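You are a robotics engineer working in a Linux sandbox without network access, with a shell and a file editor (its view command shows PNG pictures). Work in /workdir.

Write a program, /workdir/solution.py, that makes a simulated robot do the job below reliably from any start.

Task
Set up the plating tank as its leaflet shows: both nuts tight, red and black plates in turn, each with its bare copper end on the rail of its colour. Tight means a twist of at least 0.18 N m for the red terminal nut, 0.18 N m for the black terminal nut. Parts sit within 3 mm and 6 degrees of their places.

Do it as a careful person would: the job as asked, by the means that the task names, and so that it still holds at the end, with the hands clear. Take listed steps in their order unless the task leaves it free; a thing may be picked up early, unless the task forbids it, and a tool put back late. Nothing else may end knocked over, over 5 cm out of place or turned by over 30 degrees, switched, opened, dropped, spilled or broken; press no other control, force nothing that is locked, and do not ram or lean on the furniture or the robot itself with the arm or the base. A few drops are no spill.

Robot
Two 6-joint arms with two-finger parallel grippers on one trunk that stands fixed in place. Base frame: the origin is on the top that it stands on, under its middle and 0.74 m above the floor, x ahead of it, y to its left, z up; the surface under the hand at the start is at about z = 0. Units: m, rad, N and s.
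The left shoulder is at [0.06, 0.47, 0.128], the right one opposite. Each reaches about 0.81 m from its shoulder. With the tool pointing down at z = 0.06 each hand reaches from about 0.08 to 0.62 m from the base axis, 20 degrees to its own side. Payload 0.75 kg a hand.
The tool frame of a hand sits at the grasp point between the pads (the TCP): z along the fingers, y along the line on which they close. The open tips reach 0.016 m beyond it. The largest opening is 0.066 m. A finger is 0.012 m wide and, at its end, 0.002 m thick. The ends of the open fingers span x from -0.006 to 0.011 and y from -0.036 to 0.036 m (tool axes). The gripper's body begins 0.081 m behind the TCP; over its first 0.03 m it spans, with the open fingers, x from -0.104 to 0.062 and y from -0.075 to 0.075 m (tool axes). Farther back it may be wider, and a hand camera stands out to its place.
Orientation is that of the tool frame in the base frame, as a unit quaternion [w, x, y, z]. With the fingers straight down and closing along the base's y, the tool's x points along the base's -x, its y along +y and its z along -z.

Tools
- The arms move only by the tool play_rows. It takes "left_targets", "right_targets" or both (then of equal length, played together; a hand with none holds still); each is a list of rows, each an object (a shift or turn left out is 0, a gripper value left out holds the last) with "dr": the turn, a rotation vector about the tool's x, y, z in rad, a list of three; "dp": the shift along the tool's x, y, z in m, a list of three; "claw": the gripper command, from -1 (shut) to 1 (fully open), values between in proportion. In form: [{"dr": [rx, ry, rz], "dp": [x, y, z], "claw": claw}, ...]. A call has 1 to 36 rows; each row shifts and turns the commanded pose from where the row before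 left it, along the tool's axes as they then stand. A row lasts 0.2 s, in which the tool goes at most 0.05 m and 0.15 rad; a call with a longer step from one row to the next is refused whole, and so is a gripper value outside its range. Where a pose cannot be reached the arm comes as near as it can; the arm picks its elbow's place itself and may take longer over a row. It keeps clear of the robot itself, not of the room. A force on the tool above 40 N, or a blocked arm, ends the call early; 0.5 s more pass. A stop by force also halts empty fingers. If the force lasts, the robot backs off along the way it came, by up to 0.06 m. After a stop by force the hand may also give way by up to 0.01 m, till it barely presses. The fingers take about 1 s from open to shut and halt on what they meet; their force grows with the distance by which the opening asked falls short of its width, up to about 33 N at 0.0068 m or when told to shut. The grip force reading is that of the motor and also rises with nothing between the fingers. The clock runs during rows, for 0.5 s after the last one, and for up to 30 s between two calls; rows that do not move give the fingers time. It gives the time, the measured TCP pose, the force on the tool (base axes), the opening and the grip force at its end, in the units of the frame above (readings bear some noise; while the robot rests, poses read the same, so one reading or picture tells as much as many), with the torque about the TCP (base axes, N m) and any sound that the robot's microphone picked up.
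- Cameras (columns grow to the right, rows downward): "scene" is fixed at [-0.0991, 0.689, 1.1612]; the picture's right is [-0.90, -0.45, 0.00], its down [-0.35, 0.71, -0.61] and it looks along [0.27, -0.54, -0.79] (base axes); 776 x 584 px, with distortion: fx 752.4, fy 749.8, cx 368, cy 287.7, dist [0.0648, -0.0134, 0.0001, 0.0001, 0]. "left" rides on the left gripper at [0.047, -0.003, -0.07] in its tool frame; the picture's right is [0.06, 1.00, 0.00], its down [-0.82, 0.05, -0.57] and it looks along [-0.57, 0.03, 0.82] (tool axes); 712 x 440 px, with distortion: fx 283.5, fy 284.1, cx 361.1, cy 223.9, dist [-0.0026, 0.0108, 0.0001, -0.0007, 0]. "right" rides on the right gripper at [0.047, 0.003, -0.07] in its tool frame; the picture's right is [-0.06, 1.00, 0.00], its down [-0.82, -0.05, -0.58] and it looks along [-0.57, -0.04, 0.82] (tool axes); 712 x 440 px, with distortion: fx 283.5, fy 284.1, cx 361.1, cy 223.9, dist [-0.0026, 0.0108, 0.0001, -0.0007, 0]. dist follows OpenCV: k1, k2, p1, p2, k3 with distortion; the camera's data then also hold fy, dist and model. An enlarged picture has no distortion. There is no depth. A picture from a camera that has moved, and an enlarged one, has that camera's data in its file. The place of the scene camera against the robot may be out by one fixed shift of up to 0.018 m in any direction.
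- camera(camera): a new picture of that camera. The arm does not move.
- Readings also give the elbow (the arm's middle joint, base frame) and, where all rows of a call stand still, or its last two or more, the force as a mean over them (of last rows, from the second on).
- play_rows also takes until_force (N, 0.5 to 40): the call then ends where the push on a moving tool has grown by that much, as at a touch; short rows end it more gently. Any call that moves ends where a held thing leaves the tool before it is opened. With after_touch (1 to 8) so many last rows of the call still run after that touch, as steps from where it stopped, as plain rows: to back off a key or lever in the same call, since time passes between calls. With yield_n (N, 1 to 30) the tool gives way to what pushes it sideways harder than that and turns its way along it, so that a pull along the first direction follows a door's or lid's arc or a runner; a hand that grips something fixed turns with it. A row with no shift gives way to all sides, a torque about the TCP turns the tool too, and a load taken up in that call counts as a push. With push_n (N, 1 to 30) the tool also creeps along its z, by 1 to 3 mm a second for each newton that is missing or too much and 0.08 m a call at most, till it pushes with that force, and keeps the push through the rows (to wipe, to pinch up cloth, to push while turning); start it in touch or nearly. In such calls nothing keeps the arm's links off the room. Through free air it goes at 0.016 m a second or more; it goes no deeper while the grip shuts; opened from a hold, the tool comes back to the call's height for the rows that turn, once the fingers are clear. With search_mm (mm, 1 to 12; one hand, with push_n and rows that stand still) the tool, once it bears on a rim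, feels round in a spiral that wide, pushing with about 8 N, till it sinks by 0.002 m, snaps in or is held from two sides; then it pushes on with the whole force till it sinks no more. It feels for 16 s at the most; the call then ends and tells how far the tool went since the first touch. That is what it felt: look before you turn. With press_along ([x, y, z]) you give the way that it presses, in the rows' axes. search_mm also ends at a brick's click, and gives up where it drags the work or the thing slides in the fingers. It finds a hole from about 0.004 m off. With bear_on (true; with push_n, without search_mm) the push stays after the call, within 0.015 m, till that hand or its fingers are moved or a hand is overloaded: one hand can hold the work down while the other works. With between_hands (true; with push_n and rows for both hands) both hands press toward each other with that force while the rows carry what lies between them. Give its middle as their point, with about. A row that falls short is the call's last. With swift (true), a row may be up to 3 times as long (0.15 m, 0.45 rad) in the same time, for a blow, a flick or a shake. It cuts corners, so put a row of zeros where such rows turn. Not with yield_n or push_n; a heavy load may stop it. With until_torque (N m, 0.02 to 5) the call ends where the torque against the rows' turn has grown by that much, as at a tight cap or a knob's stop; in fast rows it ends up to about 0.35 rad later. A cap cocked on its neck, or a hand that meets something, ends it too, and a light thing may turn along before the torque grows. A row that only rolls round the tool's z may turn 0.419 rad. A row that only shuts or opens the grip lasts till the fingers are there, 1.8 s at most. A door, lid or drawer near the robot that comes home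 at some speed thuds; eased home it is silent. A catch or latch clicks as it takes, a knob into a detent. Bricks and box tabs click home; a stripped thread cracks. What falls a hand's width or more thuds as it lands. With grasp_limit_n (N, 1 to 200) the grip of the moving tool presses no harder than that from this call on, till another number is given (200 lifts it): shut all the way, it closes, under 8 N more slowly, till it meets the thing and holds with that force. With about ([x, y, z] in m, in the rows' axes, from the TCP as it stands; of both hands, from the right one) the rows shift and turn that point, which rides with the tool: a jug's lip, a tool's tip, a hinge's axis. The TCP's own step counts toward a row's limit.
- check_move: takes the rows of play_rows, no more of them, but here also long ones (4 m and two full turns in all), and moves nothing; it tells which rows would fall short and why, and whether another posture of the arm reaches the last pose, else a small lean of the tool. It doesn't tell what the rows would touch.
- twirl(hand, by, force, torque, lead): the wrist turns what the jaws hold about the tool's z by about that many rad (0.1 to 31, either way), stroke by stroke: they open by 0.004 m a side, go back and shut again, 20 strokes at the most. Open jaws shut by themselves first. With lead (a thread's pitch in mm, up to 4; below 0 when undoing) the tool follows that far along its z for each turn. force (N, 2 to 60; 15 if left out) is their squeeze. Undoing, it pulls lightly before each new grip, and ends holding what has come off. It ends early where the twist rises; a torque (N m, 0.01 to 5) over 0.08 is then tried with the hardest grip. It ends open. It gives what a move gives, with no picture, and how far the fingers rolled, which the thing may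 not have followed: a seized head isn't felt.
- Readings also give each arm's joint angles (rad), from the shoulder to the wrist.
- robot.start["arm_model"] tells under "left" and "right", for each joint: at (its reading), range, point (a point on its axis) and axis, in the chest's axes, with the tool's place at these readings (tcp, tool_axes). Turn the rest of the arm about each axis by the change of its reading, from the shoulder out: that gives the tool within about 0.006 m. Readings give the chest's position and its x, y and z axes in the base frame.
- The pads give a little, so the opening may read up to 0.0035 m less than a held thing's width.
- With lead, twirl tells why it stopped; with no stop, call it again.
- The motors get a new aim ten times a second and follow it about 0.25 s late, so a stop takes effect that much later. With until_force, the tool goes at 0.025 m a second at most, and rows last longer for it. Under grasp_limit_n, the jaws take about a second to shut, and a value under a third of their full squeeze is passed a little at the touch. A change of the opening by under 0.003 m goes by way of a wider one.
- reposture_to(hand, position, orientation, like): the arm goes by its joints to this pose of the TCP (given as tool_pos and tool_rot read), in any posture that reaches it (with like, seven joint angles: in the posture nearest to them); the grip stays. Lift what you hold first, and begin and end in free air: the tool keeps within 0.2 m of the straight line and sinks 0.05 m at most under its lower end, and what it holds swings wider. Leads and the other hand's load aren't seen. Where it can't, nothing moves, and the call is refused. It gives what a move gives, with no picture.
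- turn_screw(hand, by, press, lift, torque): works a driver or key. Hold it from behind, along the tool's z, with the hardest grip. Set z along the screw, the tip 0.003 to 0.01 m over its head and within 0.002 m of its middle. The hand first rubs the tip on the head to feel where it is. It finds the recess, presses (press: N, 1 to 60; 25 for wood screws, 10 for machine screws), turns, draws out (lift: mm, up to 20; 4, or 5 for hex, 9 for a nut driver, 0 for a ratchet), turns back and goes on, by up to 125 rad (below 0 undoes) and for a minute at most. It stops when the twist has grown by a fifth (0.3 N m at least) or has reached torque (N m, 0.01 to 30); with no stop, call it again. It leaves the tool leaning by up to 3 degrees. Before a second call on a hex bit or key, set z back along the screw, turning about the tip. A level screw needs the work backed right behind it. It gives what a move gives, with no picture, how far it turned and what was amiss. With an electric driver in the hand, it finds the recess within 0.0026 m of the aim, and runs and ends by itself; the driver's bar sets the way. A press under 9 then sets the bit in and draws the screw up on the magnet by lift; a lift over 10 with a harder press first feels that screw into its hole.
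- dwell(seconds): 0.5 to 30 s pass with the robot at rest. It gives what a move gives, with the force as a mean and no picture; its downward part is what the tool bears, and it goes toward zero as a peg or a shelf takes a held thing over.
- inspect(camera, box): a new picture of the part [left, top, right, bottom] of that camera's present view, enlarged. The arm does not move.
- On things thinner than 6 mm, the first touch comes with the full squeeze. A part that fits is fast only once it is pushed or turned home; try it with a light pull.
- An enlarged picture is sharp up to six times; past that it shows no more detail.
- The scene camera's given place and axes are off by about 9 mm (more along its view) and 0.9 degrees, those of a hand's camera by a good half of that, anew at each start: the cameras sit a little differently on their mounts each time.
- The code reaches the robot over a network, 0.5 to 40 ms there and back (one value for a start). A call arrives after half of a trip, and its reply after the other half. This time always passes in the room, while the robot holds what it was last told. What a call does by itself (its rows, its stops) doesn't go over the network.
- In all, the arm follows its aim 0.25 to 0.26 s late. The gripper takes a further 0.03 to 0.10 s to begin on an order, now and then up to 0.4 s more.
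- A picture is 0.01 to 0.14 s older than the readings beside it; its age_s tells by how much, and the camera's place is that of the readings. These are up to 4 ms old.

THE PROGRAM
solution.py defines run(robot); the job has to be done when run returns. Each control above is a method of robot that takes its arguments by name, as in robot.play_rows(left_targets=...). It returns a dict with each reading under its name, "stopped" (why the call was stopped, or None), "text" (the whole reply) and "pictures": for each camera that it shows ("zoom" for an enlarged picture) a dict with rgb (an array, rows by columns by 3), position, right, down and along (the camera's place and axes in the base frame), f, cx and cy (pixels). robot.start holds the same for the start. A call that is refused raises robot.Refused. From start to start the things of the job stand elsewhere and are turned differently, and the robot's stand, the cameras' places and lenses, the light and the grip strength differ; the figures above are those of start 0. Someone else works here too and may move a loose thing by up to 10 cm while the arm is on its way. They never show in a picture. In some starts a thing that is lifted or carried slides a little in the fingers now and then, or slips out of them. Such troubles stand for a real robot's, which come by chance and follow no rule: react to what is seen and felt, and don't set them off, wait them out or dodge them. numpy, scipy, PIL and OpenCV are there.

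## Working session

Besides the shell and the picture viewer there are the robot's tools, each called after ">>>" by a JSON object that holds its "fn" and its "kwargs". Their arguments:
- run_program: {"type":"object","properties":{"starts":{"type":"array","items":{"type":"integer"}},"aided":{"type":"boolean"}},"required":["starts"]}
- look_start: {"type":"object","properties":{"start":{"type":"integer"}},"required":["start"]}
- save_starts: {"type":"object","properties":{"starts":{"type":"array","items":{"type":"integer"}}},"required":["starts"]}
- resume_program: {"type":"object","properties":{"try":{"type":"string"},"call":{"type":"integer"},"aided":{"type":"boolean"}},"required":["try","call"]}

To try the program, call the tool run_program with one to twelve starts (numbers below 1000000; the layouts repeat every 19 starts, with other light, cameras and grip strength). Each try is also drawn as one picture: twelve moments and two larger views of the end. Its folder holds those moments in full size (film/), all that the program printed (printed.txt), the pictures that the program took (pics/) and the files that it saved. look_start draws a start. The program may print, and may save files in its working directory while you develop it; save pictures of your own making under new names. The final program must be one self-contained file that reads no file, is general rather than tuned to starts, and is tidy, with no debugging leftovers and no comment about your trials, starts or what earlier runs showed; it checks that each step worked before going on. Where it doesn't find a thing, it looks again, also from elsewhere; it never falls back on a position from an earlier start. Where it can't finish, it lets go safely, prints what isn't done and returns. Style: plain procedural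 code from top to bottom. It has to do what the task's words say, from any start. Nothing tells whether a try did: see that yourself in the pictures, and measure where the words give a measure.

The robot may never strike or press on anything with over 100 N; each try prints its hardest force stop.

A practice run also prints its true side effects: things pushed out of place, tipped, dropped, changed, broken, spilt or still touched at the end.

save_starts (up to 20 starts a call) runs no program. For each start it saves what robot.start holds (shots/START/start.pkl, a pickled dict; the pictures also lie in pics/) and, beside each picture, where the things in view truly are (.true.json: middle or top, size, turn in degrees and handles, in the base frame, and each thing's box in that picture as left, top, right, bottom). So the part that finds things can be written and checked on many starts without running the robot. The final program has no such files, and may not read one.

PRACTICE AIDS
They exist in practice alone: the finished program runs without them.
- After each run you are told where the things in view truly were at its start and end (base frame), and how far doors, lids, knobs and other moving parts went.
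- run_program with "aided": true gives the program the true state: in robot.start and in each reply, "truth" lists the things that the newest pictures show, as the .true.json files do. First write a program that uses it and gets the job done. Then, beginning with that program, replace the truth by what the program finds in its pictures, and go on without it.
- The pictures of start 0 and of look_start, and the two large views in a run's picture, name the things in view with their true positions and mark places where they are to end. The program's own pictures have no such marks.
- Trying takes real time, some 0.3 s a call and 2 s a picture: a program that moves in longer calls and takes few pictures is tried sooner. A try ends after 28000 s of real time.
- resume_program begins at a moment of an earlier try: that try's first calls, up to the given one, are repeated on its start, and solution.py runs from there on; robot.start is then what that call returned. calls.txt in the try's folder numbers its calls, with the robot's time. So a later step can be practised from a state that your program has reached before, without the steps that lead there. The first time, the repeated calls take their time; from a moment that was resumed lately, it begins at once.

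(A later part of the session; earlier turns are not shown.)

>>> {"fn": "run_program", "kwargs": {"starts": [231,237,238,239,240,241,242,243,244,250,253,255]}}

```text
start 231: the program ran to its end; ended at 1643 s after 1252 calls; force stops 0; side effects: none; picture: runs/047_start231/film.png
truly, at the start (base frame, m): plating tank middle [0.238, -0.023, 0.054], turned -16.0 degrees; air sparger middle [0.219, 0.267, 0.069], turned 0.0 degrees; red bus rail middle [0.255, 0.383, 0.023], turned 0.0 degrees; black bus rail middle [0.304, 0.416, 0.007], turned -3.0 degrees; anode plate middle [0.208, -0.188, 0.062], turned -107.0 degrees; cathode plate middle [0.172, -0.311, 0.062], turned -107.0 degrees; anode plate middle [0.199, -0.219, 0.062], turned -107.0 degrees; cathode plate middle [0.162, -0.342, 0.062], turned -107.0 degrees; anode plate middle [0.19, -0.25, 0.062], turned -107.0 degrees; cathode plate middle [0.153, -0.372, 0.062], turned -107.0 degrees; anode plate middle [0.181, -0.28, 0.062], turned -107.0 degrees; immersion heater middle [0.295, 0.195, 0.053], turned -90.0 degrees; stem thermometer middle [0.24, 0.195, 0.053], turned -90.0 degrees; reference probe middle [0.19, 0.195, 0.053], turned -90.0 degrees; red terminal nut middle [0.339, 0.109, 0.009], turned -162.0 degrees; black terminal nut middle [0.127, 0.109, 0.009], turned -74.0 degrees
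truly, at the end (base frame, m): plating tank middle [0.237, -0.023, 0.054], turned -16.0 degrees; air sparger middle [0.236, -0.022, 0.077], turned -16.0 degrees; red bus rail middle [0.251, 0.025, 0.103], turned 164.0 degrees; black bus rail middle [0.223, -0.071, 0.103], turned 164.0 degrees; anode plate middle [0.168, -0.003, 0.081], turned -16.0 degrees; cathode plate middle [0.238, -0.022, 0.081], turned 164.0 degrees; anode plate middle [0.26, -0.029, 0.081], turned -16.0 degrees; cathode plate middle [0.282, -0.038, 0.081], turned 164.0 degrees; anode plate middle [0.306, -0.043, 0.081], turned -16.0 degrees; cathode plate middle [0.191, -0.009, 0.081], turned 164.0 degrees; anode plate middle [0.214, -0.017, 0.081], turned -16.0 degrees; immersion heater middle [0.134, 0.006, 0.081], turned 160.0 degrees; stem thermometer middle [0.335, -0.07, 0.081], turned -60.0 degrees; reference probe middle [0.345, -0.036, 0.081], turned 3.0 degrees; red terminal nut middle [0.351, -0.003, 0.109], turned 169.0 degrees; black terminal nut middle [0.323, -0.1, 0.109], turned 132.0 degrees
The tank is set up.

start 237: the program ran to its end; ended at 1870 s after 1354 calls; force stops 0; side effects: none; picture: runs/047_start237/film.png
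truly, at the start (base frame, m): plating tank middle [0.362, 0.05, 0.054], turned 105.0 degrees; air sparger middle [0.319, 0.317, 0.069], turned 0.0 degrees; red bus rail middle [0.381, 0.492, 0.007], turned 11.0 degrees; black bus rail middle [0.388, 0.409, 0.023], turned 164.0 degrees; anode plate middle [0.24, -0.14, 0.062], turned -85.0 degrees; cathode plate middle [0.251, -0.268, 0.062], turned -85.0 degrees; anode plate middle [0.242, -0.172, 0.062], turned -85.0 degrees; cathode plate middle [0.254, -0.299, 0.062], turned -85.0 degrees; anode plate middle [0.245, -0.204, 0.062], turned -85.0 degrees; cathode plate middle [0.257, -0.331, 0.062], turned -85.0 degrees; anode plate middle [0.248, -0.236, 0.062], turned -85.0 degrees; immersion heater middle [0.395, 0.245, 0.053], turned -90.0 degrees; stem thermometer middle [0.34, 0.245, 0.053], turned -90.0 degrees; reference probe middle [0.29, 0.245, 0.053], turned -90.0 degrees; red terminal nut middle [0.492, 0.068, 0.009], turned 36.0 degrees; black terminal nut middle [0.213, 0.158, 0.009], turned 29.0 degrees
truly, at the end (base frame, m): plating tank middle [0.361, 0.051, 0.054], turned 106.0 degrees; air sparger middle [0.361, 0.051, 0.077], turned 106.0 degrees; red bus rail middle [0.313, 0.038, 0.103], turned -74.0 degrees; black bus rail middle [0.408, 0.065, 0.103], turned -74.0 degrees; anode plate middle [0.379, -0.017, 0.081], turned 105.0 degrees; cathode plate middle [0.361, 0.052, 0.081], turned -74.0 degrees; anode plate middle [0.367, 0.029, 0.081], turned 105.0 degrees; cathode plate middle [0.373, 0.005, 0.081], turned -74.0 degrees; anode plate middle [0.355, 0.075, 0.081], turned 106.0 degrees; cathode plate middle [0.348, 0.098, 0.081], turned -74.0 degrees; anode plate middle [0.341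, 0.121, 0.081], turned 105.0 degrees; immersion heater middle [0.39, -0.052, 0.081], turned -45.0 degrees; stem thermometer middle [0.35, 0.16, 0.081], turned 33.0 degrees; reference probe middle [0.315, 0.149, 0.081], turned -150.0 degrees; red terminal nut middle [0.284, 0.138, 0.109], turned 54.0 degrees; black terminal nut middle [0.381, 0.165, 0.109], turned 94.0 degrees
Trouble: the right arm was stopped (stopped in row 12 (right hand): the held thing left the tool; the commanded pose is now the measured one).
Trouble: the black plate 3 has slid in the fingers.
Trouble: the black plate 2 is not where it was.
The tank is set up.

start 238: the program ran to its end; ended at 1802 s after 1301 calls; force stops 0; side effects: none; picture: runs/047_start238/film.png
truly, at the start (base frame, m): plating tank middle [0.3, -0.059, 0.054], turned -160.0 degrees; air sparger middle [0.319, 0.217, 0.069], turned 0.0 degrees; red bus rail middle [0.392, 0.328, 0.023], turned 173.0 degrees; black bus rail middle [0.33, 0.391, 0.007], turned 176.0 degrees; anode plate middle [0.318, -0.244, 0.062], turned -89.0 degrees; cathode plate middle [0.32, -0.372, 0.062], turned -89.0 degrees; anode plate middle [0.318, -0.276, 0.062], turned -89.0 degrees; cathode plate middle [0.321, -0.404, 0.062], turned -89.0 degrees; anode plate middle [0.319, -0.308, 0.062], turned -89.0 degrees; cathode plate middle [0.321, -0.436, 0.062], turned -89.0 degrees; anode plate middle [0.319, -0.34, 0.062], turned -89.0 degrees; immersion heater middle [0.395, 0.145, 0.053], turned -90.0 degrees; stem thermometer middle [0.34, 0.145, 0.053], turned -90.0 degrees; reference probe middle [0.29, 0.145, 0.053], turned -90.0 degrees; red terminal nut middle [0.473, 0.038, 0.009], turned -89.0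 degrees; black terminal nut middle [0.171, 0.103, 0.009], turned -15.0 degrees
truly, at the end (base frame, m): plating tank middle [0.298, -0.06, 0.054], turned -161.0 degrees; air sparger middle [0.299, -0.059, 0.077], turned -161.0 degrees; red bus rail middle [0.315, -0.107, 0.103], turned -161.0 degrees; black bus rail middle [0.282, -0.013, 0.103], turned -161.0 degrees; anode plate middle [0.322, -0.053, 0.081], turned -161.0 degrees; cathode plate middle [0.344, -0.044, 0.081], turned 19.0 degrees; anode plate middle [0.367, -0.035, 0.081], turned -161.0 degrees; cathode plate middle [0.254, -0.075, 0.081], turned 19.0 degrees; anode plate middle [0.277, -0.069, 0.081], turned -161.0 degrees; cathode plate middle [0.299, -0.06, 0.081], turned 19.0 degrees; anode plate middle [0.231, -0.083, 0.081], turned -161.0 degrees; immersion heater middle [0.399, -0.025, 0.081], turned -152.0 degrees; stem thermometer middle [0.192, -0.079, 0.081], turned -10.0 degrees; reference probe middle [0.204, -0.111, 0.081], turned 63.0 degrees; red terminal nut middle [0.217, -0.141, 0.109], turned 19.0 degrees; black terminal nut middle [0.184, -0.047, 0.109], turned -29.0 degrees
Trouble: the red rail is not where it was.
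Trouble: the heater does not show in the fingers as it should.
Trouble: the heater has slid in the fingers.
The tank is set up.

start 239: the program ran to its end; ended at 1909 s after 1329 calls; force stops 0; side effects: none; picture: runs/047_start239/film.png
truly, at the start (base frame, m): plating tank middle [0.244, 0.0, 0.054], turned -82.0 degrees; air sparger middle [0.265, 0.27, 0.069], turned -1.0 degrees; red bus rail middle [0.317, 0.483, 0.011], turned 81.0 degrees; black bus rail middle [0.431, 0.335, 0.017], turned 0.0 degrees; anode plate middle [0.272, -0.184, 0.062], turned -100.0 degrees; cathode plate middle [0.25, -0.31, 0.062], turned -100.0 degrees; anode plate middle [0.267, -0.216, 0.062], turned -100.0 degrees; cathode plate middle [0.245, -0.342, 0.062], turned -100.0 degrees; anode plate middle [0.261, -0.247, 0.062], turned -100.0 degrees; cathode plate middle [0.239, -0.373, 0.062], turned -100.0 degrees; anode plate middle [0.256, -0.279, 0.062], turned -100.0 degrees; immersion heater middle [0.34, 0.196, 0.053], turned -91.0 degrees; stem thermometer middle [0.285, 0.197, 0.053], turned -91.0 degrees; reference probe middle [0.235, 0.198, 0.053], turned -91.0 degrees; red terminal nut middle [0.462, 0.283, 0.013], turned 89.0 degrees; black terminal nut middle [0.391, -0.141, 0.009], turned -124.0 degrees
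truly, at the end (base frame, m): plating tank middle [0.243, -0.002, 0.054], turned -82.0 degrees; air sparger middle [0.243, -0.001, 0.077], turned -83.0 degrees; red bus rail middle [0.293, 0.005, 0.103], turned 98.0 degrees; black bus rail middle [0.194, -0.009, 0.103], turned 98.0 degrees; anode plate middle [0.235, 0.07, 0.081], turned -82.0 degrees; cathode plate middle [0.245, -0.002, 0.081], turned 98.0 degrees; anode plate middle [0.241, 0.021, 0.081], turned -82.0 degrees; cathode plate middle [0.238, 0.046, 0.081], turned 98.0 degrees; anode plate middle [0.247, -0.025, 0.081], turned -82.0 degrees; cathode plate middle [0.25, -0.05, 0.081], turned 98.0 degrees; anode plate middle [0.252, -0.074, 0.081], turned -82.0 degrees; immersion heater middle [0.229, 0.104, 0.081], turned -42.0 degrees; stem thermometer middle [0.24, -0.111, 0.081], turned -57.0 degrees; reference probe middle [0.276, -0.105, 0.081], turned -5.0 degrees; red terminal nut middle [0.307, -0.098, 0.109], turned -146.0 degrees; black terminal nut middle [0.208, -0.112, 0.109], turned 88.0 degrees
Trouble: the sparger is not where it was.
Trouble: the red nut is not where it was.
The tank is set up.

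start 240: the program ran to its end; ended at 1564 s after 1172 calls; force stops 0; side effects: none; picture: runs/047_start240/film.png
truly, at the start (base frame, m): plating tank middle [0.264, -0.03, 0.054], turned -91.0 degrees; air sparger middle [0.269, 0.217, 0.069], turned 0.0 degrees; red bus rail middle [0.268, 0.413, 0.012], turned -116.0 degrees; black bus rail middle [0.305, 0.287, 0.023], turned 0.0 degrees; anode plate middle [0.31, -0.245, 0.062], turned -97.0 degrees; cathode plate middle [0.295, -0.372, 0.062], turned -97.0 degrees; anode plate middle [0.307, -0.277, 0.062], turned -97.0 degrees; cathode plate middle [0.292, -0.404, 0.062], turned -97.0 degrees; anode plate middle [0.303, -0.309, 0.062], turned -97.0 degrees; cathode plate middle [0.288, -0.436, 0.062], turned -97.0 degrees; anode plate middle [0.299, -0.34, 0.062], turned -97.0 degrees; immersion heater middle [0.345, 0.145, 0.053], turned -90.0 degrees; stem thermometer middle [0.29, 0.145, 0.053], turned -90.0 degrees; reference probe middle [0.24, 0.145, 0.053], turned -90.0 degrees; red terminal nut middle [0.469, 0.274, 0.009], turned -125.0 degrees; black terminal nut middle [0.146, -0.02, 0.009], turned -13.0 degrees
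truly, at the end (base frame, m): plating tank middle [0.26, -0.034, 0.054], turned -93.0 degrees; air sparger middle [0.26, -0.034, 0.077], turned -93.0 degrees; red bus rail middle [0.31, -0.037, 0.103], turned -93.0 degrees; black bus rail middle [0.21, -0.031, 0.103], turned 87.0 degrees; anode plate middle [0.264, 0.038, 0.081], turned -93.0 degrees; cathode plate middle [0.262, 0.014, 0.081], turned 87.0 degrees; anode plate middle [0.261, -0.01, 0.081], turned -93.0 degrees; cathode plate middle [0.258, -0.082, 0.081], turned 87.0 degrees; anode plate middle [0.256, -0.106, 0.081], turned -93.0 degrees; cathode plate middle [0.26, -0.034, 0.081], turned 87.0 degrees; anode plate middle [0.258, -0.058, 0.081], turned -93.0 degrees; immersion heater middle [0.266, 0.073, 0.081], turned -31.0 degrees; stem thermometer middle [0.236, -0.14, 0.081], turned -43.0 degrees; reference probe middle [0.272, -0.141, 0.081], turned -160.0 degrees; red terminal nut middle [0.304, -0.14, 0.109], turned 29.0 degrees; black terminal nut middle [0.204, -0.135, 0.109], turned 168.0 degrees
The tank is set up.

start 241: the program ran to its end; ended at 1588 s after 1209 calls; force stops 0; side effects: none; picture: runs/047_start241/film.png
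truly, at the start (base frame, m): plating tank middle [0.352, -0.048, 0.054], turned 163.0 degrees; air sparger middle [0.319, 0.217, 0.069], turned 0.0 degrees; red bus rail middle [0.304, 0.329, 0.023], turned -12.0 degrees; black bus rail middle [0.307, 0.413, 0.007], turned -165.0 degrees; anode plate middle [0.347, -0.24, 0.062], turned -120.0 degrees; cathode plate middle [0.283, -0.351, 0.062], turned -120.0 degrees; anode plate middle [0.331, -0.268, 0.062], turned -120.0 degrees; cathode plate middle [0.267, -0.379, 0.062], turned -120.0 degrees; anode plate middle [0.315, -0.296, 0.062], turned -120.0 degrees; cathode plate middle [0.251, -0.407, 0.062], turned -120.0 degrees; anode plate middle [0.299, -0.323, 0.062], turned -120.0 degrees; immersion heater middle [0.395, 0.145, 0.053], turned -90.0 degrees; stem thermometer middle [0.34, 0.145, 0.053], turned -90.0 degrees; reference probe middle [0.29, 0.145, 0.053], turned -90.0 degrees; red terminal nut middle [0.55, 0.252, 0.009], turned 179.0 degrees; black terminal nut middle [0.465, 0.363, 0.009], turned 76.0 degrees
truly, at the end (base frame, m): plating tank middle [0.352, -0.048, 0.054], turned 163.0 degrees; air sparger middle [0.353, -0.049, 0.077], turned 163.0 degrees; red bus rail middle [0.338, -0.095, 0.103], turned 163.0 degrees; black bus rail middle [0.367, 0.0, 0.103], turned -17.0 degrees; anode plate middle [0.422, -0.067, 0.081], turned 163.0 degrees; cathode plate middle [0.398, -0.061, 0.081], turned -17.0 degrees; anode plate middle [0.375, -0.055, 0.081], turned 163.0 degrees; cathode plate middle [0.352, -0.047, 0.081], turned -17.0 degrees; anode plate middle [0.329, -0.039, 0.081], turned 163.0 degrees; cathode plate middle [0.306, -0.033, 0.081], turned -17.0 degrees; anode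 plate middle [0.283, -0.026, 0.081], turned 163.0 degrees; immersion heater middle [0.455, -0.079, 0.081], turned -175.0 degrees; stem thermometer middle [0.255, 0.001, 0.081], turned 56.0 degrees; reference probe middle [0.245, -0.034, 0.081], turned 175.0 degrees; red terminal nut middle [0.238, -0.065, 0.109], turned -157.0 degrees; black terminal nut middle [0.268, 0.031, 0.109], turned 43.0 degrees
The tank is set up.

start 242: the program ran to its end; ended at 1795 s after 1255 calls; force stops 0; side effects: none; picture: runs/047_start242/film.png
truly, at the start (base frame, m): plating tank middle [0.26, 0.008, 0.054], turned -154.0 degrees; air sparger middle [0.269, 0.267, 0.069], turned 0.0 degrees; red bus rail middle [0.295, 0.456, 0.007], turned -13.0 degrees; black bus rail middle [0.305, 0.337, 0.023], turned 0.0 degrees; anode plate middle [0.27, -0.187, 0.062], turned -84.0 degrees; cathode plate middle [0.284, -0.314, 0.062], turned -84.0 degrees; anode plate middle [0.273, -0.219, 0.062], turned -84.0 degrees; cathode plate middle [0.288, -0.346, 0.062], turned -84.0 degrees; anode plate middle [0.277, -0.25, 0.062], turned -84.0 degrees; cathode plate middle [0.291, -0.378, 0.062], turned -84.0 degrees; anode plate middle [0.28, -0.282, 0.062], turned -84.0 degrees; immersion heater middle [0.345, 0.195, 0.053], turned -90.0 degrees; stem thermometer middle [0.29, 0.195, 0.053], turned -90.0 degrees; reference probe middle [0.24, 0.195, 0.053], turned -90.0 degrees; red terminal nut middle [0.459, 0.288, 0.011], turned 118.0 degrees; black terminal nut middle [0.304, 0.153, 0.009], turned -174.0 degrees
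truly, at the end (base frame, m): plating tank middle [0.258, 0.012, 0.054], turned -156.0 degrees; air sparger middle [0.258, 0.013, 0.077], turned -156.0 degrees; red bus rail middle [0.278, -0.034, 0.103], turned 24.0 degrees; black bus rail middle [0.238, 0.057, 0.103], turned -156.0 degrees; anode plate middle [0.324, 0.04, 0.081], turned -156.0 degrees; cathode plate middle [0.214, -0.008, 0.081], turned 24.0 degrees; anode plate middle [0.236, 0.002, 0.081], turned -156.0 degrees; cathode plate middle [0.302, 0.031, 0.081], turned 24.0 degrees; anode plate middle [0.28, 0.022, 0.081], turned -156.0 degrees; cathode plate middle [0.258, 0.011, 0.081], turned 23.0 degrees; anode plate middle [0.192, -0.017, 0.081], turned -156.0 degrees; immersion heater middle [0.356, 0.054, 0.081], turned -74.0 degrees; stem thermometer middle [0.153, -0.015, 0.081], turned 46.0 degrees; reference probe middle [0.167, -0.047, 0.081], turned -7.0 degrees; red terminal nut middle [0.183, -0.076, 0.109], turned 134.0 degrees; black terminal nut middle [0.143, 0.016, 0.109], turned -58.0 degrees
Trouble: the red nut has slid in the fingers.
Trouble: the red nut does not show in the fingers as it should.
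Trouble: the red nut has slid in the fingers.
Trouble: a pose is out of the left arm's reach.
Trouble: no arm can bring the black nut to its place.
The tank is set up.

start 243: the program ran to its end; ended at 2091 s after 1400 calls; force stops 0; side effects: none; picture: runs/047_start243/film.png
truly, at the start (base frame, m): plating tank middle [0.314, 0.002, 0.054], turned -164.0 degrees; air sparger middle [0.233, 0.254, 0.069], turned -1.0 degrees; red bus rail middle [0.483, 0.345, 0.016], turned 16.0 degrees; black bus rail middle [0.334, 0.466, 0.007], turned -160.0 degrees; anode plate middle [0.381, -0.171, 0.062], turned -102.0 degrees; cathode plate middle [0.355, -0.296, 0.062], turned -102.0 degrees; anode plate middle [0.374, -0.202, 0.062], turned -102.0 degrees; cathode plate middle [0.348, -0.327, 0.062], turned -102.0 degrees; anode plate middle [0.368, -0.233, 0.062], turned -102.0 degrees; cathode plate middle [0.342, -0.359, 0.062], turned -102.0 degrees; anode plate middle [0.361, -0.265, 0.062], turned -102.0 degrees; immersion heater middle [0.392, 0.18, 0.053], turned -88.0 degrees; stem thermometer middle [0.337, 0.179, 0.053], turned -88.0 degrees; reference probe middle [0.287, 0.177, 0.053], turned -88.0 degrees; red terminal nut middle [0.513, 0.237, 0.009], turned 127.0 degrees; black terminal nut middle [0.486, 0.056, 0.009], turned -91.0 degrees
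truly, at the end (base frame, m): plating tank middle [0.309, -0.008, 0.054], turned -157.0 degrees; air sparger middle [0.31, -0.006, 0.077], turned -157.0 degrees; red bus rail middle [0.328, -0.055, 0.103], turned -157.0 degrees; black bus rail middle [0.289, 0.037, 0.103], turned -157.0 degrees; anode plate middle [0.374, 0.021, 0.081], turned -157.0 degrees; cathode plate middle [0.308, -0.009, 0.081], turned 23.0 degrees; anode plate middle [0.286, -0.017, 0.081], turned -157.0 degrees; cathode plate middle [0.264, -0.028, 0.081], turned 23.0 degrees; anode plate middle [0.331, 0.002, 0.081], turned -157.0 degrees; cathode plate middle [0.353, 0.01, 0.081], turned 23.0 degrees; anode plate middle [0.242, -0.036, 0.081], turned -157.0 degrees; immersion heater middle [0.407, 0.034, 0.081], turned -21.0 degrees; stem thermometer middle [0.203, -0.034, 0.081], turned -22.0 degrees; reference probe middle [0.218, -0.066, 0.081], turned 10.0 degrees; red terminal nut middle [0.233, -0.095, 0.109], turned -3.0 degrees; black terminal nut middle [0.193, -0.004, 0.109], turned -61.0 degrees
Trouble: the red nut is not where it was.
Trouble: the right arm was stopped (stopped in row 24 (right hand): the held thing left the tool; the commanded pose is now the measured one).
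Trouble: the fingers did not close on the black nut.
Trouble: the black nut is not where it was.
The tank is set up.

start 244: the program ran to its end; ended at 1659 s after 1265 calls; force stops 0; side effects: none; picture: runs/047_start244/film.png
truly, at the start (base frame, m): plating tank middle [0.244, -0.101, 0.054], turned -167.0 degrees; air sparger middle [0.264, 0.213, 0.069], turned 0.0 degrees; red bus rail middle [0.358, 0.417, 0.007], turned 153.0 degrees; black bus rail middle [0.3, 0.283, 0.023], turned 0.0 degrees; anode plate middle [0.27, -0.234, 0.062], turned -88.0 degrees; cathode plate middle [0.275, -0.362, 0.062], turned -88.0 degrees; anode plate middle [0.271, -0.266, 0.062], turned -88.0 degrees; cathode plate middle [0.276, -0.394, 0.062], turned -88.0 degrees; anode plate middle [0.272, -0.298, 0.062], turned -88.0 degrees; cathode plate middle [0.277, -0.426, 0.062], turned -88.0 degrees; anode plate middle [0.273, -0.33, 0.062], turned -88.0 degrees; immersion heater middle [0.34, 0.141, 0.053], turned -90.0 degrees; reference probe middle [0.235, 0.141, 0.053], turned -90.0 degrees; red terminal nut middle [0.345, 0.068, 0.009], turned 78.0 degrees; black terminal nut middle [0.165, 0.023, 0.009], turned -93.0 degrees; hanger rack middle [0.273, -0.33, 0.045], turned -88.0 degrees
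truly, at the end (base frame, m): plating tank middle [0.243, -0.104, 0.054], turned -166.0 degrees; air sparger middle [0.244, -0.104, 0.077], turned -166.0 degrees; red bus rail middle [0.255, -0.153, 0.103], turned 14.0 degrees; black bus rail middle [0.231, -0.056, 0.103], turned -166.0 degrees; anode plate middle [0.313, -0.087, 0.081], turned -166.0 degrees; cathode plate middle [0.196, -0.115, 0.081], turned 14.0 degrees; anode plate middle [0.22, -0.109, 0.081], turned -166.0 degrees; cathode plate middle [0.243, -0.104, 0.081], turned 14.0 degrees; anode plate middle [0.173, -0.12, 0.081], turned -166.0 degrees; cathode plate middle [0.289, -0.093, 0.081], turned 14.0 degrees; anode plate middle [0.266, -0.097, 0.081], turned -166.0 degrees; immersion heater middle [0.347, -0.078, 0.081], turned -148.0 degrees; stem thermometer middle [0.135, -0.113, 0.081], turned -2.0 degrees; reference probe middle [0.143, -0.147, 0.081], turned 130.0 degrees; red terminal nut middle [0.154, -0.177, 0.109], turned -125.0 degrees; black terminal nut middle [0.13, -0.08, 0.109], turned -106.0 degrees
Trouble: the fingers were held up over the red nut.
Trouble: the red nut has slid in the fingers.
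The tank is set up.

start 250: the program ran to its end; ended at 1589 s after 1179 calls; force stops 0; side effects: none; picture: runs/047_start250/film.png
truly, at the start (base frame, m): plating tank middle [0.238, -0.023, 0.054], turned -16.0 degrees; air sparger middle [0.219, 0.267, 0.069], turned 0.0 degrees; red bus rail middle [0.255, 0.383, 0.023], turned 0.0 degrees; black bus rail middle [0.304, 0.416, 0.007], turned -3.0 degrees; anode plate middle [0.208, -0.188, 0.062], turned -107.0 degrees; cathode plate middle [0.172, -0.311, 0.062], turned -107.0 degrees; anode plate middle [0.199, -0.219, 0.062], turned -107.0 degrees; cathode plate middle [0.162, -0.342, 0.062], turned -107.0 degrees; anode plate middle [0.19, -0.25, 0.062], turned -107.0 degrees; cathode plate middle [0.153, -0.372, 0.062], turned -107.0 degrees; anode plate middle [0.181, -0.28, 0.062], turned -107.0 degrees; immersion heater middle [0.295, 0.195, 0.053], turned -90.0 degrees; stem thermometer middle [0.24, 0.195, 0.053], turned -90.0 degrees; reference probe middle [0.19, 0.195, 0.053], turned -90.0 degrees; red terminal nut middle [0.339, 0.109, 0.009], turned -162.0 degrees; black terminal nut middle [0.127, 0.109, 0.009], turned -74.0 degrees
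truly, at the end (base frame, m): plating tank middle [0.237, -0.023, 0.054], turned -16.0 degrees; air sparger middle [0.236, -0.022, 0.077], turned -16.0 degrees; red bus rail middle [0.25, 0.026, 0.103], turned 164.0 degrees; black bus rail middle [0.223, -0.072, 0.103], turned 164.0 degrees; anode plate middle [0.167, -0.004, 0.081], turned -16.0 degrees; cathode plate middle [0.237, -0.023, 0.081], turned 164.0 degrees; anode plate middle [0.259, -0.029, 0.081], turned -16.0 degrees; cathode plate middle [0.282, -0.037, 0.081], turned 164.0 degrees; anode plate middle [0.214, -0.017, 0.081], turned -16.0 degrees; cathode plate middle [0.19, -0.011, 0.081], turned 164.0 degrees; anode plate middle [0.306, -0.043, 0.081], turned -16.0 degrees; immersion heater middle [0.134, 0.006, 0.081], turned 29.0 degrees; stem thermometer middle [0.335, -0.07, 0.081], turned -44.0 degrees; reference probe middle [0.345, -0.036, 0.081], turned 15.0 degrees; red terminal nut middle [0.35, -0.004, 0.109], turned -174.0 degrees; black terminal nut middle [0.323, -0.1, 0.109], turned -176.0 degrees
The tank is set up.

start 253: the program ran to its end; ended at 2028 s after 1468 calls; force stops 0; side effects: none; picture: runs/047_start253/film.png
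truly, at the start (base frame, m): plating tank middle [0.263, -0.034, 0.054], turned -179.0 degrees; air sparger middle [0.318, 0.284, 0.069], turned 1.0 degrees; red bus rail middle [0.366, 0.477, 0.007], turned 163.0 degrees; black bus rail middle [0.353, 0.355, 0.023], turned 1.0 degrees; anode plate middle [0.272, -0.19, 0.062], turned -76.0 degrees; cathode plate middle [0.303, -0.314, 0.062], turned -76.0 degrees; anode plate middle [0.28, -0.221, 0.062], turned -76.0 degrees; cathode plate middle [0.311, -0.345, 0.062], turned -76.0 degrees; anode plate middle [0.288, -0.252, 0.062], turned -76.0 degrees; cathode plate middle [0.319, -0.376, 0.062], turned -76.0 degrees; anode plate middle [0.295, -0.283, 0.062], turned -76.0 degrees; immersion heater middle [0.396, 0.214, 0.053], turned -89.0 degrees; stem thermometer middle [0.341, 0.213, 0.053], turned -89.0 degrees; reference probe middle [0.291, 0.212, 0.053], turned -89.0 degrees; red terminal nut middle [0.464, 0.208, 0.017], turned 0.0 degrees; black terminal nut middle [0.512, 0.382, 0.013], turned -89.0 degrees
truly, at the end (base frame, m): plating tank middle [0.264, -0.034, 0.054], turned -179.0 degrees; air sparger middle [0.265, -0.033, 0.077], turned -179.0 degrees; red bus rail middle [0.265, -0.084, 0.103], turned -179.0 degrees; black bus rail middle [0.264, 0.016, 0.103], turned -179.0 degrees; anode plate middle [0.241, -0.035, 0.081], turned -179.0 degrees; cathode plate middle [0.312, -0.034, 0.081], turned 1.0 degrees; anode plate middle [0.336, -0.033, 0.081], turned -179.0 degrees; cathode plate middle [0.264, -0.034, 0.081], turned 1.0 degrees; anode plate middle [0.289, -0.035, 0.081], turned -179.0 degrees; cathode plate middle [0.216, -0.035, 0.081], turned 1.0 degrees; anode plate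 middle [0.193, -0.034, 0.081], turned -179.0 degrees; immersion heater middle [0.371, -0.033, 0.081], turned 82.0 degrees; stem thermometer middle [0.157, -0.018, 0.081], turned -32.0 degrees; reference probe middle [0.158, -0.053, 0.081], turned -15.0 degrees; red terminal nut middle [0.161, -0.085, 0.109], turned -14.0 degrees; black terminal nut middle [0.16, 0.015, 0.109], turned -96.0 degrees
Trouble: the tank is not where it was.
The tank is set up.

start 255: the program ran to its end; ended at 2481 s after 1670 calls; force stops 0; side effects: none; picture: runs/047_start255/film.png
truly, at the start (base frame, m): plating tank middle [0.225, 0.013, 0.054], turned -9.0 degrees; air sparger middle [0.271, 0.266, 0.069], turned -2.0 degrees; red bus rail middle [0.344, 0.451, 0.007], turned -6.0 degrees; black bus rail middle [0.233, 0.341, 0.021], turned 5.0 degrees; anode plate middle [0.244, -0.187, 0.062], turned -78.0 degrees; cathode plate middle [0.271, -0.312, 0.062], turned -78.0 degrees; anode plate middle [0.251, -0.218, 0.062], turned -78.0 degrees; cathode plate middle [0.277, -0.343, 0.062], turned -78.0 degrees; anode plate middle [0.258, -0.25, 0.062], turned -78.0 degrees; cathode plate middle [0.284, -0.375, 0.062], turned -78.0 degrees; anode plate middle [0.264, -0.281, 0.062], turned -78.0 degrees; immersion heater middle [0.343, 0.191, 0.053], turned -92.0 degrees; stem thermometer middle [0.289, 0.193, 0.053], turned -92.0 degrees; reference probe middle [0.239, 0.195, 0.053], turned -92.0 degrees; red terminal nut middle [0.433, 0.348, 0.017], turned -134.0 degrees; black terminal nut middle [0.19, 0.164, 0.011], turned 66.0 degrees
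truly, at the end (base frame, m): plating tank middle [0.231, 0.024, 0.054], turned -4.0 degrees; air sparger middle [0.228, 0.024, 0.077], turned -4.0 degrees; red bus rail middle [0.234, 0.074, 0.103], turned -4.0 degrees; black bus rail middle [0.227, -0.026, 0.103], turned 176.0 degrees; anode plate middle [0.255, 0.024, 0.081], turned -4.0 degrees; cathode plate middle [0.231, 0.025, 0.081], turned 176.0 degrees; anode plate middle [0.302, 0.019, 0.081], turned -4.0 degrees; cathode plate middle [0.278, 0.023, 0.081], turned 176.0 degrees; anode plate middle [0.159, 0.028, 0.081], turned -4.0 degrees; cathode plate middle [0.183, 0.029, 0.081], turned 176.0 degrees; anode plate middle [0.207, 0.027, 0.081], turned -4.0 degrees; immersion heater middle [0.124, 0.032, 0.081], turned 59.0 degrees; stem thermometer middle [0.336, -0.001, 0.081], turned -66.0 degrees; reference probe middle [0.339, 0.035, 0.081], turned -176.0 degrees; red terminal nut middle [0.338, 0.068, 0.109], turned 33.0 degrees; black terminal nut middle [0.331, -0.032, 0.109], turned 114.0 degrees
Trouble: the red nut has slid in the fingers.
Trouble: the left arm was stopped (stopped in row 9 (left hand): the held thing left the tool; the commanded pose is now the measured one).
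Trouble: the black nut has slid in the fingers.
Trouble: the black nut has slid in the fingers.
Trouble: the red plate 1 has slid in the fingers.
Trouble: the red plate 2 has slid in the fingers.
The tank is set up.
```

```bash
cd /workdir; export OMP_NUM_THREADS=1 OPENBLAS_NUM_THREADS=1; python final.py >/dev/null; cp solution.py final_v2.py; cp -r src src_ctx13c; for r in runs/044_* runs/047_*; do echo -n "${r:(-3)} "; grep "^placed sparger" $r/debug.txt | tail -1 | sed 's/.*\[//' | awk '{printf "%s %s | ",$1,$2}'; done; echo; sed -n '/^def sparger_shape/,/^def /p' src/b_shapes.py; python - <<'EOF'
import json,glob
for f in glob.glob('shots/0/pics/*.true.json')[:1]+glob.glob('shots/0/*.true.json')[:1]:
    T=json.load(open(f)); T=T if isinstance(T,list) else T.get('things',T)
    for t in T:
        if 'sparger' in t['name'] or t['name']=='plating tank': print(t)
EOF
grep -il sparger start0/pics/*.json
```

```text
216 -0.9 -0.6 | 226 -0.1 -0.3 | 227 0.4 1.2 | 228 0.8 0.8 | 229 -0.4 -0.4 | 230 -1. 1.4 | 231 -0.4 -0.1 | 232 -0.4 1.3 | 233 0.4 -0.3 | 234 -0.2 1.5 | 235 -0.9 -0.9 | 236 -0. -0. | 231 -0.2 0.6 | 237 1.1 -0.7 | 238 0.2 -0.4 | 239 0.1 -0. | 240 0.6 0.5 | 241 0.1 1.1 | 242 -0.2 -1.4 | 243 -0.4 0.1 | 244 -0.5 0.2 | 250 0.4 0.3 | 253 -0.4 -0.7 | 255 -1.3 0. | 
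def sparger_shape():
    """Origin: the middle of the pipe ring's underside; the riser stands at -x."""
    solids = [('grey', lathe(-88, 0, [(5, 8), (5, 95.2)], 16)),
              ('blue', lathe(-88, 0, [(7, 95.2), (7, 120), (5.6, 122)]))]
    for s in (1, -1):
        solids += [('grey', [(z, x, y) for x, y, z in lathe(s * 32, 5, [(5, -92), (5, 92)], 16)]),
                   ('grey', [(x, z, y) for x, y, z in lathe(s * 88, 5, [(5, -36), (5, 36)], 16)])]
        solids += [hole(x, s * 32, 1.2, 10, 'dot') for x in range(-72, 73, 16)]
    xs = (-70, -35, 0, 35, 70)
    marks = [('blue', [(-88, 0, 117), (-88, 0, 102)], True),
             ('grey', [(x, y, 5) for x in xs for y in (-32, 32)] + [(88, -15, 5), (88, 15, 5)], True),
             ('grey', [(x, y, 5) for x in xs[1:] for y in (-46, -18, 18, 46)], False)]
    return make_shape(solids, marks)


def rail_shape(colour):
{'name': 'plating tank', 'centre': [0.268, -0.053, 0.054], 'size': [0.26, 0.124, 0.108], 'yaw': -153.0, 'tilt': 0, 'foot_top_z': [0.0, 0.108], 'box': [310, 244, 442, 329]}
{'name': 'air sparger', 'centre': [0.319, 0.217, 0.069], 'size': [0.188, 0.074, 0.122], 'yaw': 0.0, 'tilt': 0, 'foot_top_z': [0.008, 0.13], 'box': [212, 366, 296, 440]}
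```

```bash
cd /workdir; f(){ grep -v "^follow\|^settle\|^lower\|^turn\|^cand\|^track" runs/047_start$1/debug.txt | grep -m1 -B$3 -A$4 "$2" | sed 's/\] \[.*/]/; s/  */ /g' | cut -c1-90; echo; }; f 238 "heater does not show" 9 8; f 253 "tank is not" 8 0; f 243 "did not close" 9 0
```

```text
view 161 right call 1142 [387.1 142.8 151.3]
sight heater 0 1.0 0.06 0.06 0.28 [-0.4 -0.1 -0. 0.6 0.8 13.4]
view 162 right call 1144 [387.5 142.1 123.1]
sight heater 0 1.0 0.1 0.11 0.42 [-0.4 0.1 0.2 0.4 2.4 1.1]
gripped heater 19.1 19.8 [ 6.9 1.3 3.7 -6.9 11.1 -0.7] 23.6
view 163 right call 1158 [387.2 141.5 160.7]
sight heater 0 0.18 0.01 0.1 3.18 [ 1.1 -1.5 -0.1 -21.7 -13.4 0. ]
sight heater 1 0.18 0.01 0.1 2.66 [ 1.1 -1.5 -0.2 -22.6 -13.6 -0. ]
sight heater 2 0.18 0.01 0.1 1.54 [ 1.2 -1.5 -0.3 -24.6 -13.9 -0.1]
TROUBLE the heater does not show in the fingers as it should
===== heater call 1159 t 1632.4 cpu 125.26
plan heater right -40 255 5.96 direct
view 164 right call 1163 [386.7 -25.9 225. ]
sight heater 0 0.42 0.03 0.11 2.0 [ 0.8 -1.7 0.1 -18.2 -10.1 -0.1]
sight heater 1 0.42 0.03 0.11 1.5 [ 0.8 -1.8 0.2 -18. -11.8 -0.3]
sight heater 2 0.43 0.03 0.11 0.64 [ 0.8 -1.9 0.4 -15.8 -13.1 -2. ]
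slid [-6.8 -0.1 -4. 10.6 3.6 -8.5]
TROUBLE the heater has slid in the fingers

sight red plate 1 0 0.97 0.18 0.18 0.58 [-0.9 -0. -0.9 -1. 8. -1. ]
slid [-0.4 0. 1.1 -1. -7.2 0.9]
view 101 right call 824 [239.8 -31.6 247.8]
sight red plate 1 0 0.91 0.16 0.16 0.34 [-0. -0.1 -0. -0.4 -0.4 1.6]
slid [-0.5 0.1 1.1 -1.4 -6.9 -0.2]
sight tank 0 0.85 2.06 2.21 76.99 [ -0.4 0.3 -3.4 -37.7 -13. 3.2]
sight tank 1 0.85 2.07 2.22 63.72 [ -0.4 0.3 -3.4 -38.9 -13.3 3.3]
sight tank 2 0.85 2.06 2.21 31.92 [ -0.5 0.4 -3.5 -41.3 -14.1 3.4]
TROUBLE the tank is not where it was

stroke black nut 33.93 -4.77 [104. -50.1 6.2]
gripped black nut 24.7 25.6 [ 0.7 -0.1 -0.1 -0.5 2.2 4.7] 20.6
view 114 left call 722 [210.2 27.9 127.4]
sight tank 0 0.09 0.03 0.04 0.04 [ 0. -0. 0. 0.1 0.3 -0.2]
sight tank 1 0.17 0.06 0.06 5.44 [-3.2 -3.4 0.1 -0.3 0.4 3.9]
sight tank 2 0.45 0.15 0.16 8.48 [ -4.3 -5.2 0.3 -14.5 4.1 38.3]
sight black nut 0 0.0 0.0 0.0 0.0 [ 0. 0. 0. -0. 0. 0.]
stroke black nut 39.58 -5.67 [104. -50. 5.3]
gripped black nut 0.0 25.6 [ 0.6 -0.4 -1.1 0.6 5.8 67.6] 16.8
TROUBLE the fingers did not close on the black nut
```

```bash
cd /workdir; grep "^turn\|^stroke\|TROUBLE" runs/047_start243/debug.txt | awk '/stroke black nut 33.93/{f=1} f' | sed 's/  */ /g' | cut -c1-70 | awk 'NR<14 || /stroke|TROUBLE/'; for r in runs/044_* runs/047_*; do grep "^stroke\|^placed.*nut" $r/debug.txt | grep -B1 "^placed" | grep "^stroke" | sed 's/.*\] \[/[/; s/\.[0-9 ] */ /g' | tr '\n' ' '; done; echo; grep -h "^tug" runs/047_*/debug.txt | awk '{print $4}' | sort -n | tr '\n' ' '
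```

```text
stroke black nut 33.93 -4.77 [104. -50.1 6.2] []
turn 10 170.0 10.0 1.28 24.7 [104.9 -50.3 32.3]
turn 20 130.0 -30.0 0.74 24.7 [105.4 -50.7 32.2]
turn 30 160.0 0.0 1.0 24.7 [105.1 -51.6 32. ]
turn 40 130.0 -30.0 1.24 24.7 [103.9 -51.7 31.9]
turn 50 110.0 -50.0 0.68 24.7 [103.4 -51.3 31.8]
turn 60 90.0 -70.0 1.14 25.0 [102.6 -50.6 31.9]
turn 70 230.0 70.0 2.39 24.5 [101.2 -48.9 31.6]
turn 80 130.0 -30.0 3.27 17.4 [ 98.8 -47. 32. ]
turn 81 350.0 190.0 0.17 16.7 [ 99. -47. 32.1]
stroke black nut 39.58 -5.67 [104. -50. 5.3] [190.]
TROUBLE the fingers did not close on the black nut
TROUBLE the black nut is not where it was
stroke black nut 40.08 -4.51 [104. -49.9 6.5] [250.]
stroke black nut 40.58 -4.45 [103.8 -50.2 6.5] [250. 225.]
[300 205 220 310.] [330 280.] [300 260.] [325 380.] [430 240.] [305 260.] [310 275.] [360 235.] [380 320.] [295 245.] [280 300.] [295 390.] [165 215 230 80 270.] [185 265 220 255.] [325 310.] [275 330.] [165 280 290.] [320 295.] [295 305.] [140 265 255.] [300 330.] [275 285.] [285 290.] [330 210 210 310.] [200 275 195 200 255.] [180 165 160 265 230.] [300 315.] [380 295.] [270 295.] [130 145 185 300 265.] [275 315.] [240 210 270.] [330 310.] [300 355.] [310 290.] [360 280.] [310 135 365.] [400 245.] [245 90 245.] [250 225.] [200 280 270.] [300 135 175 280.] [250 300.] [145 325 275.] [205 160 195 240 230.] [120 265 175 185 195 210.] [230 235.] [190 140 215 210 250 135.] 
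-0.23 -0.03 0.0 0.02 0.03 0.1 0.11 0.21 0.22 0.3 0.31 0.37 0.38 0.48 0.51 0.52 0.58 0.69 0.7 1.2 1.34 1.84 2.17 2.56 4.1 4.41 4.6 4.91 5.01 5.6 5.61 
```

```bash
cd /workdir; python final.py; cmp solution.py final_v2.py; grep -n -i "debug\|checkpoint\|# dev\|truth\|pickle\|open(\|uv=pixels\|trial\|start [0-9]" solution.py; awk 'length>120' solution.py | wc -l; sed -n 1,22p solution.py
```

```text
unused top ['run']
twice set()
1947 lines
0
"""Sets up the plating tank as its leaflet shows.

The parts are found with the two hand cameras by fitting solid models to the edges in the pictures. One Kalman
filter holds the parts' poses together with the errors of the arms and the camera mounts, so every look also
calibrates the robot. Each part is then picked, looked at in the fingers, lowered into its place and checked.
"""
from types import SimpleNamespace as Record

import cv2
import numpy as np
from numpy.linalg import inv, norm
from scipy.optimize import linear_sum_assignment
from scipy.spatial import ConvexHull
from scipy.spatial.transform import Rotation

MM = 0.001
DEG = np.pi / 180
UP = np.array([0.0, 0.0, 1.0])

world = Record()
```

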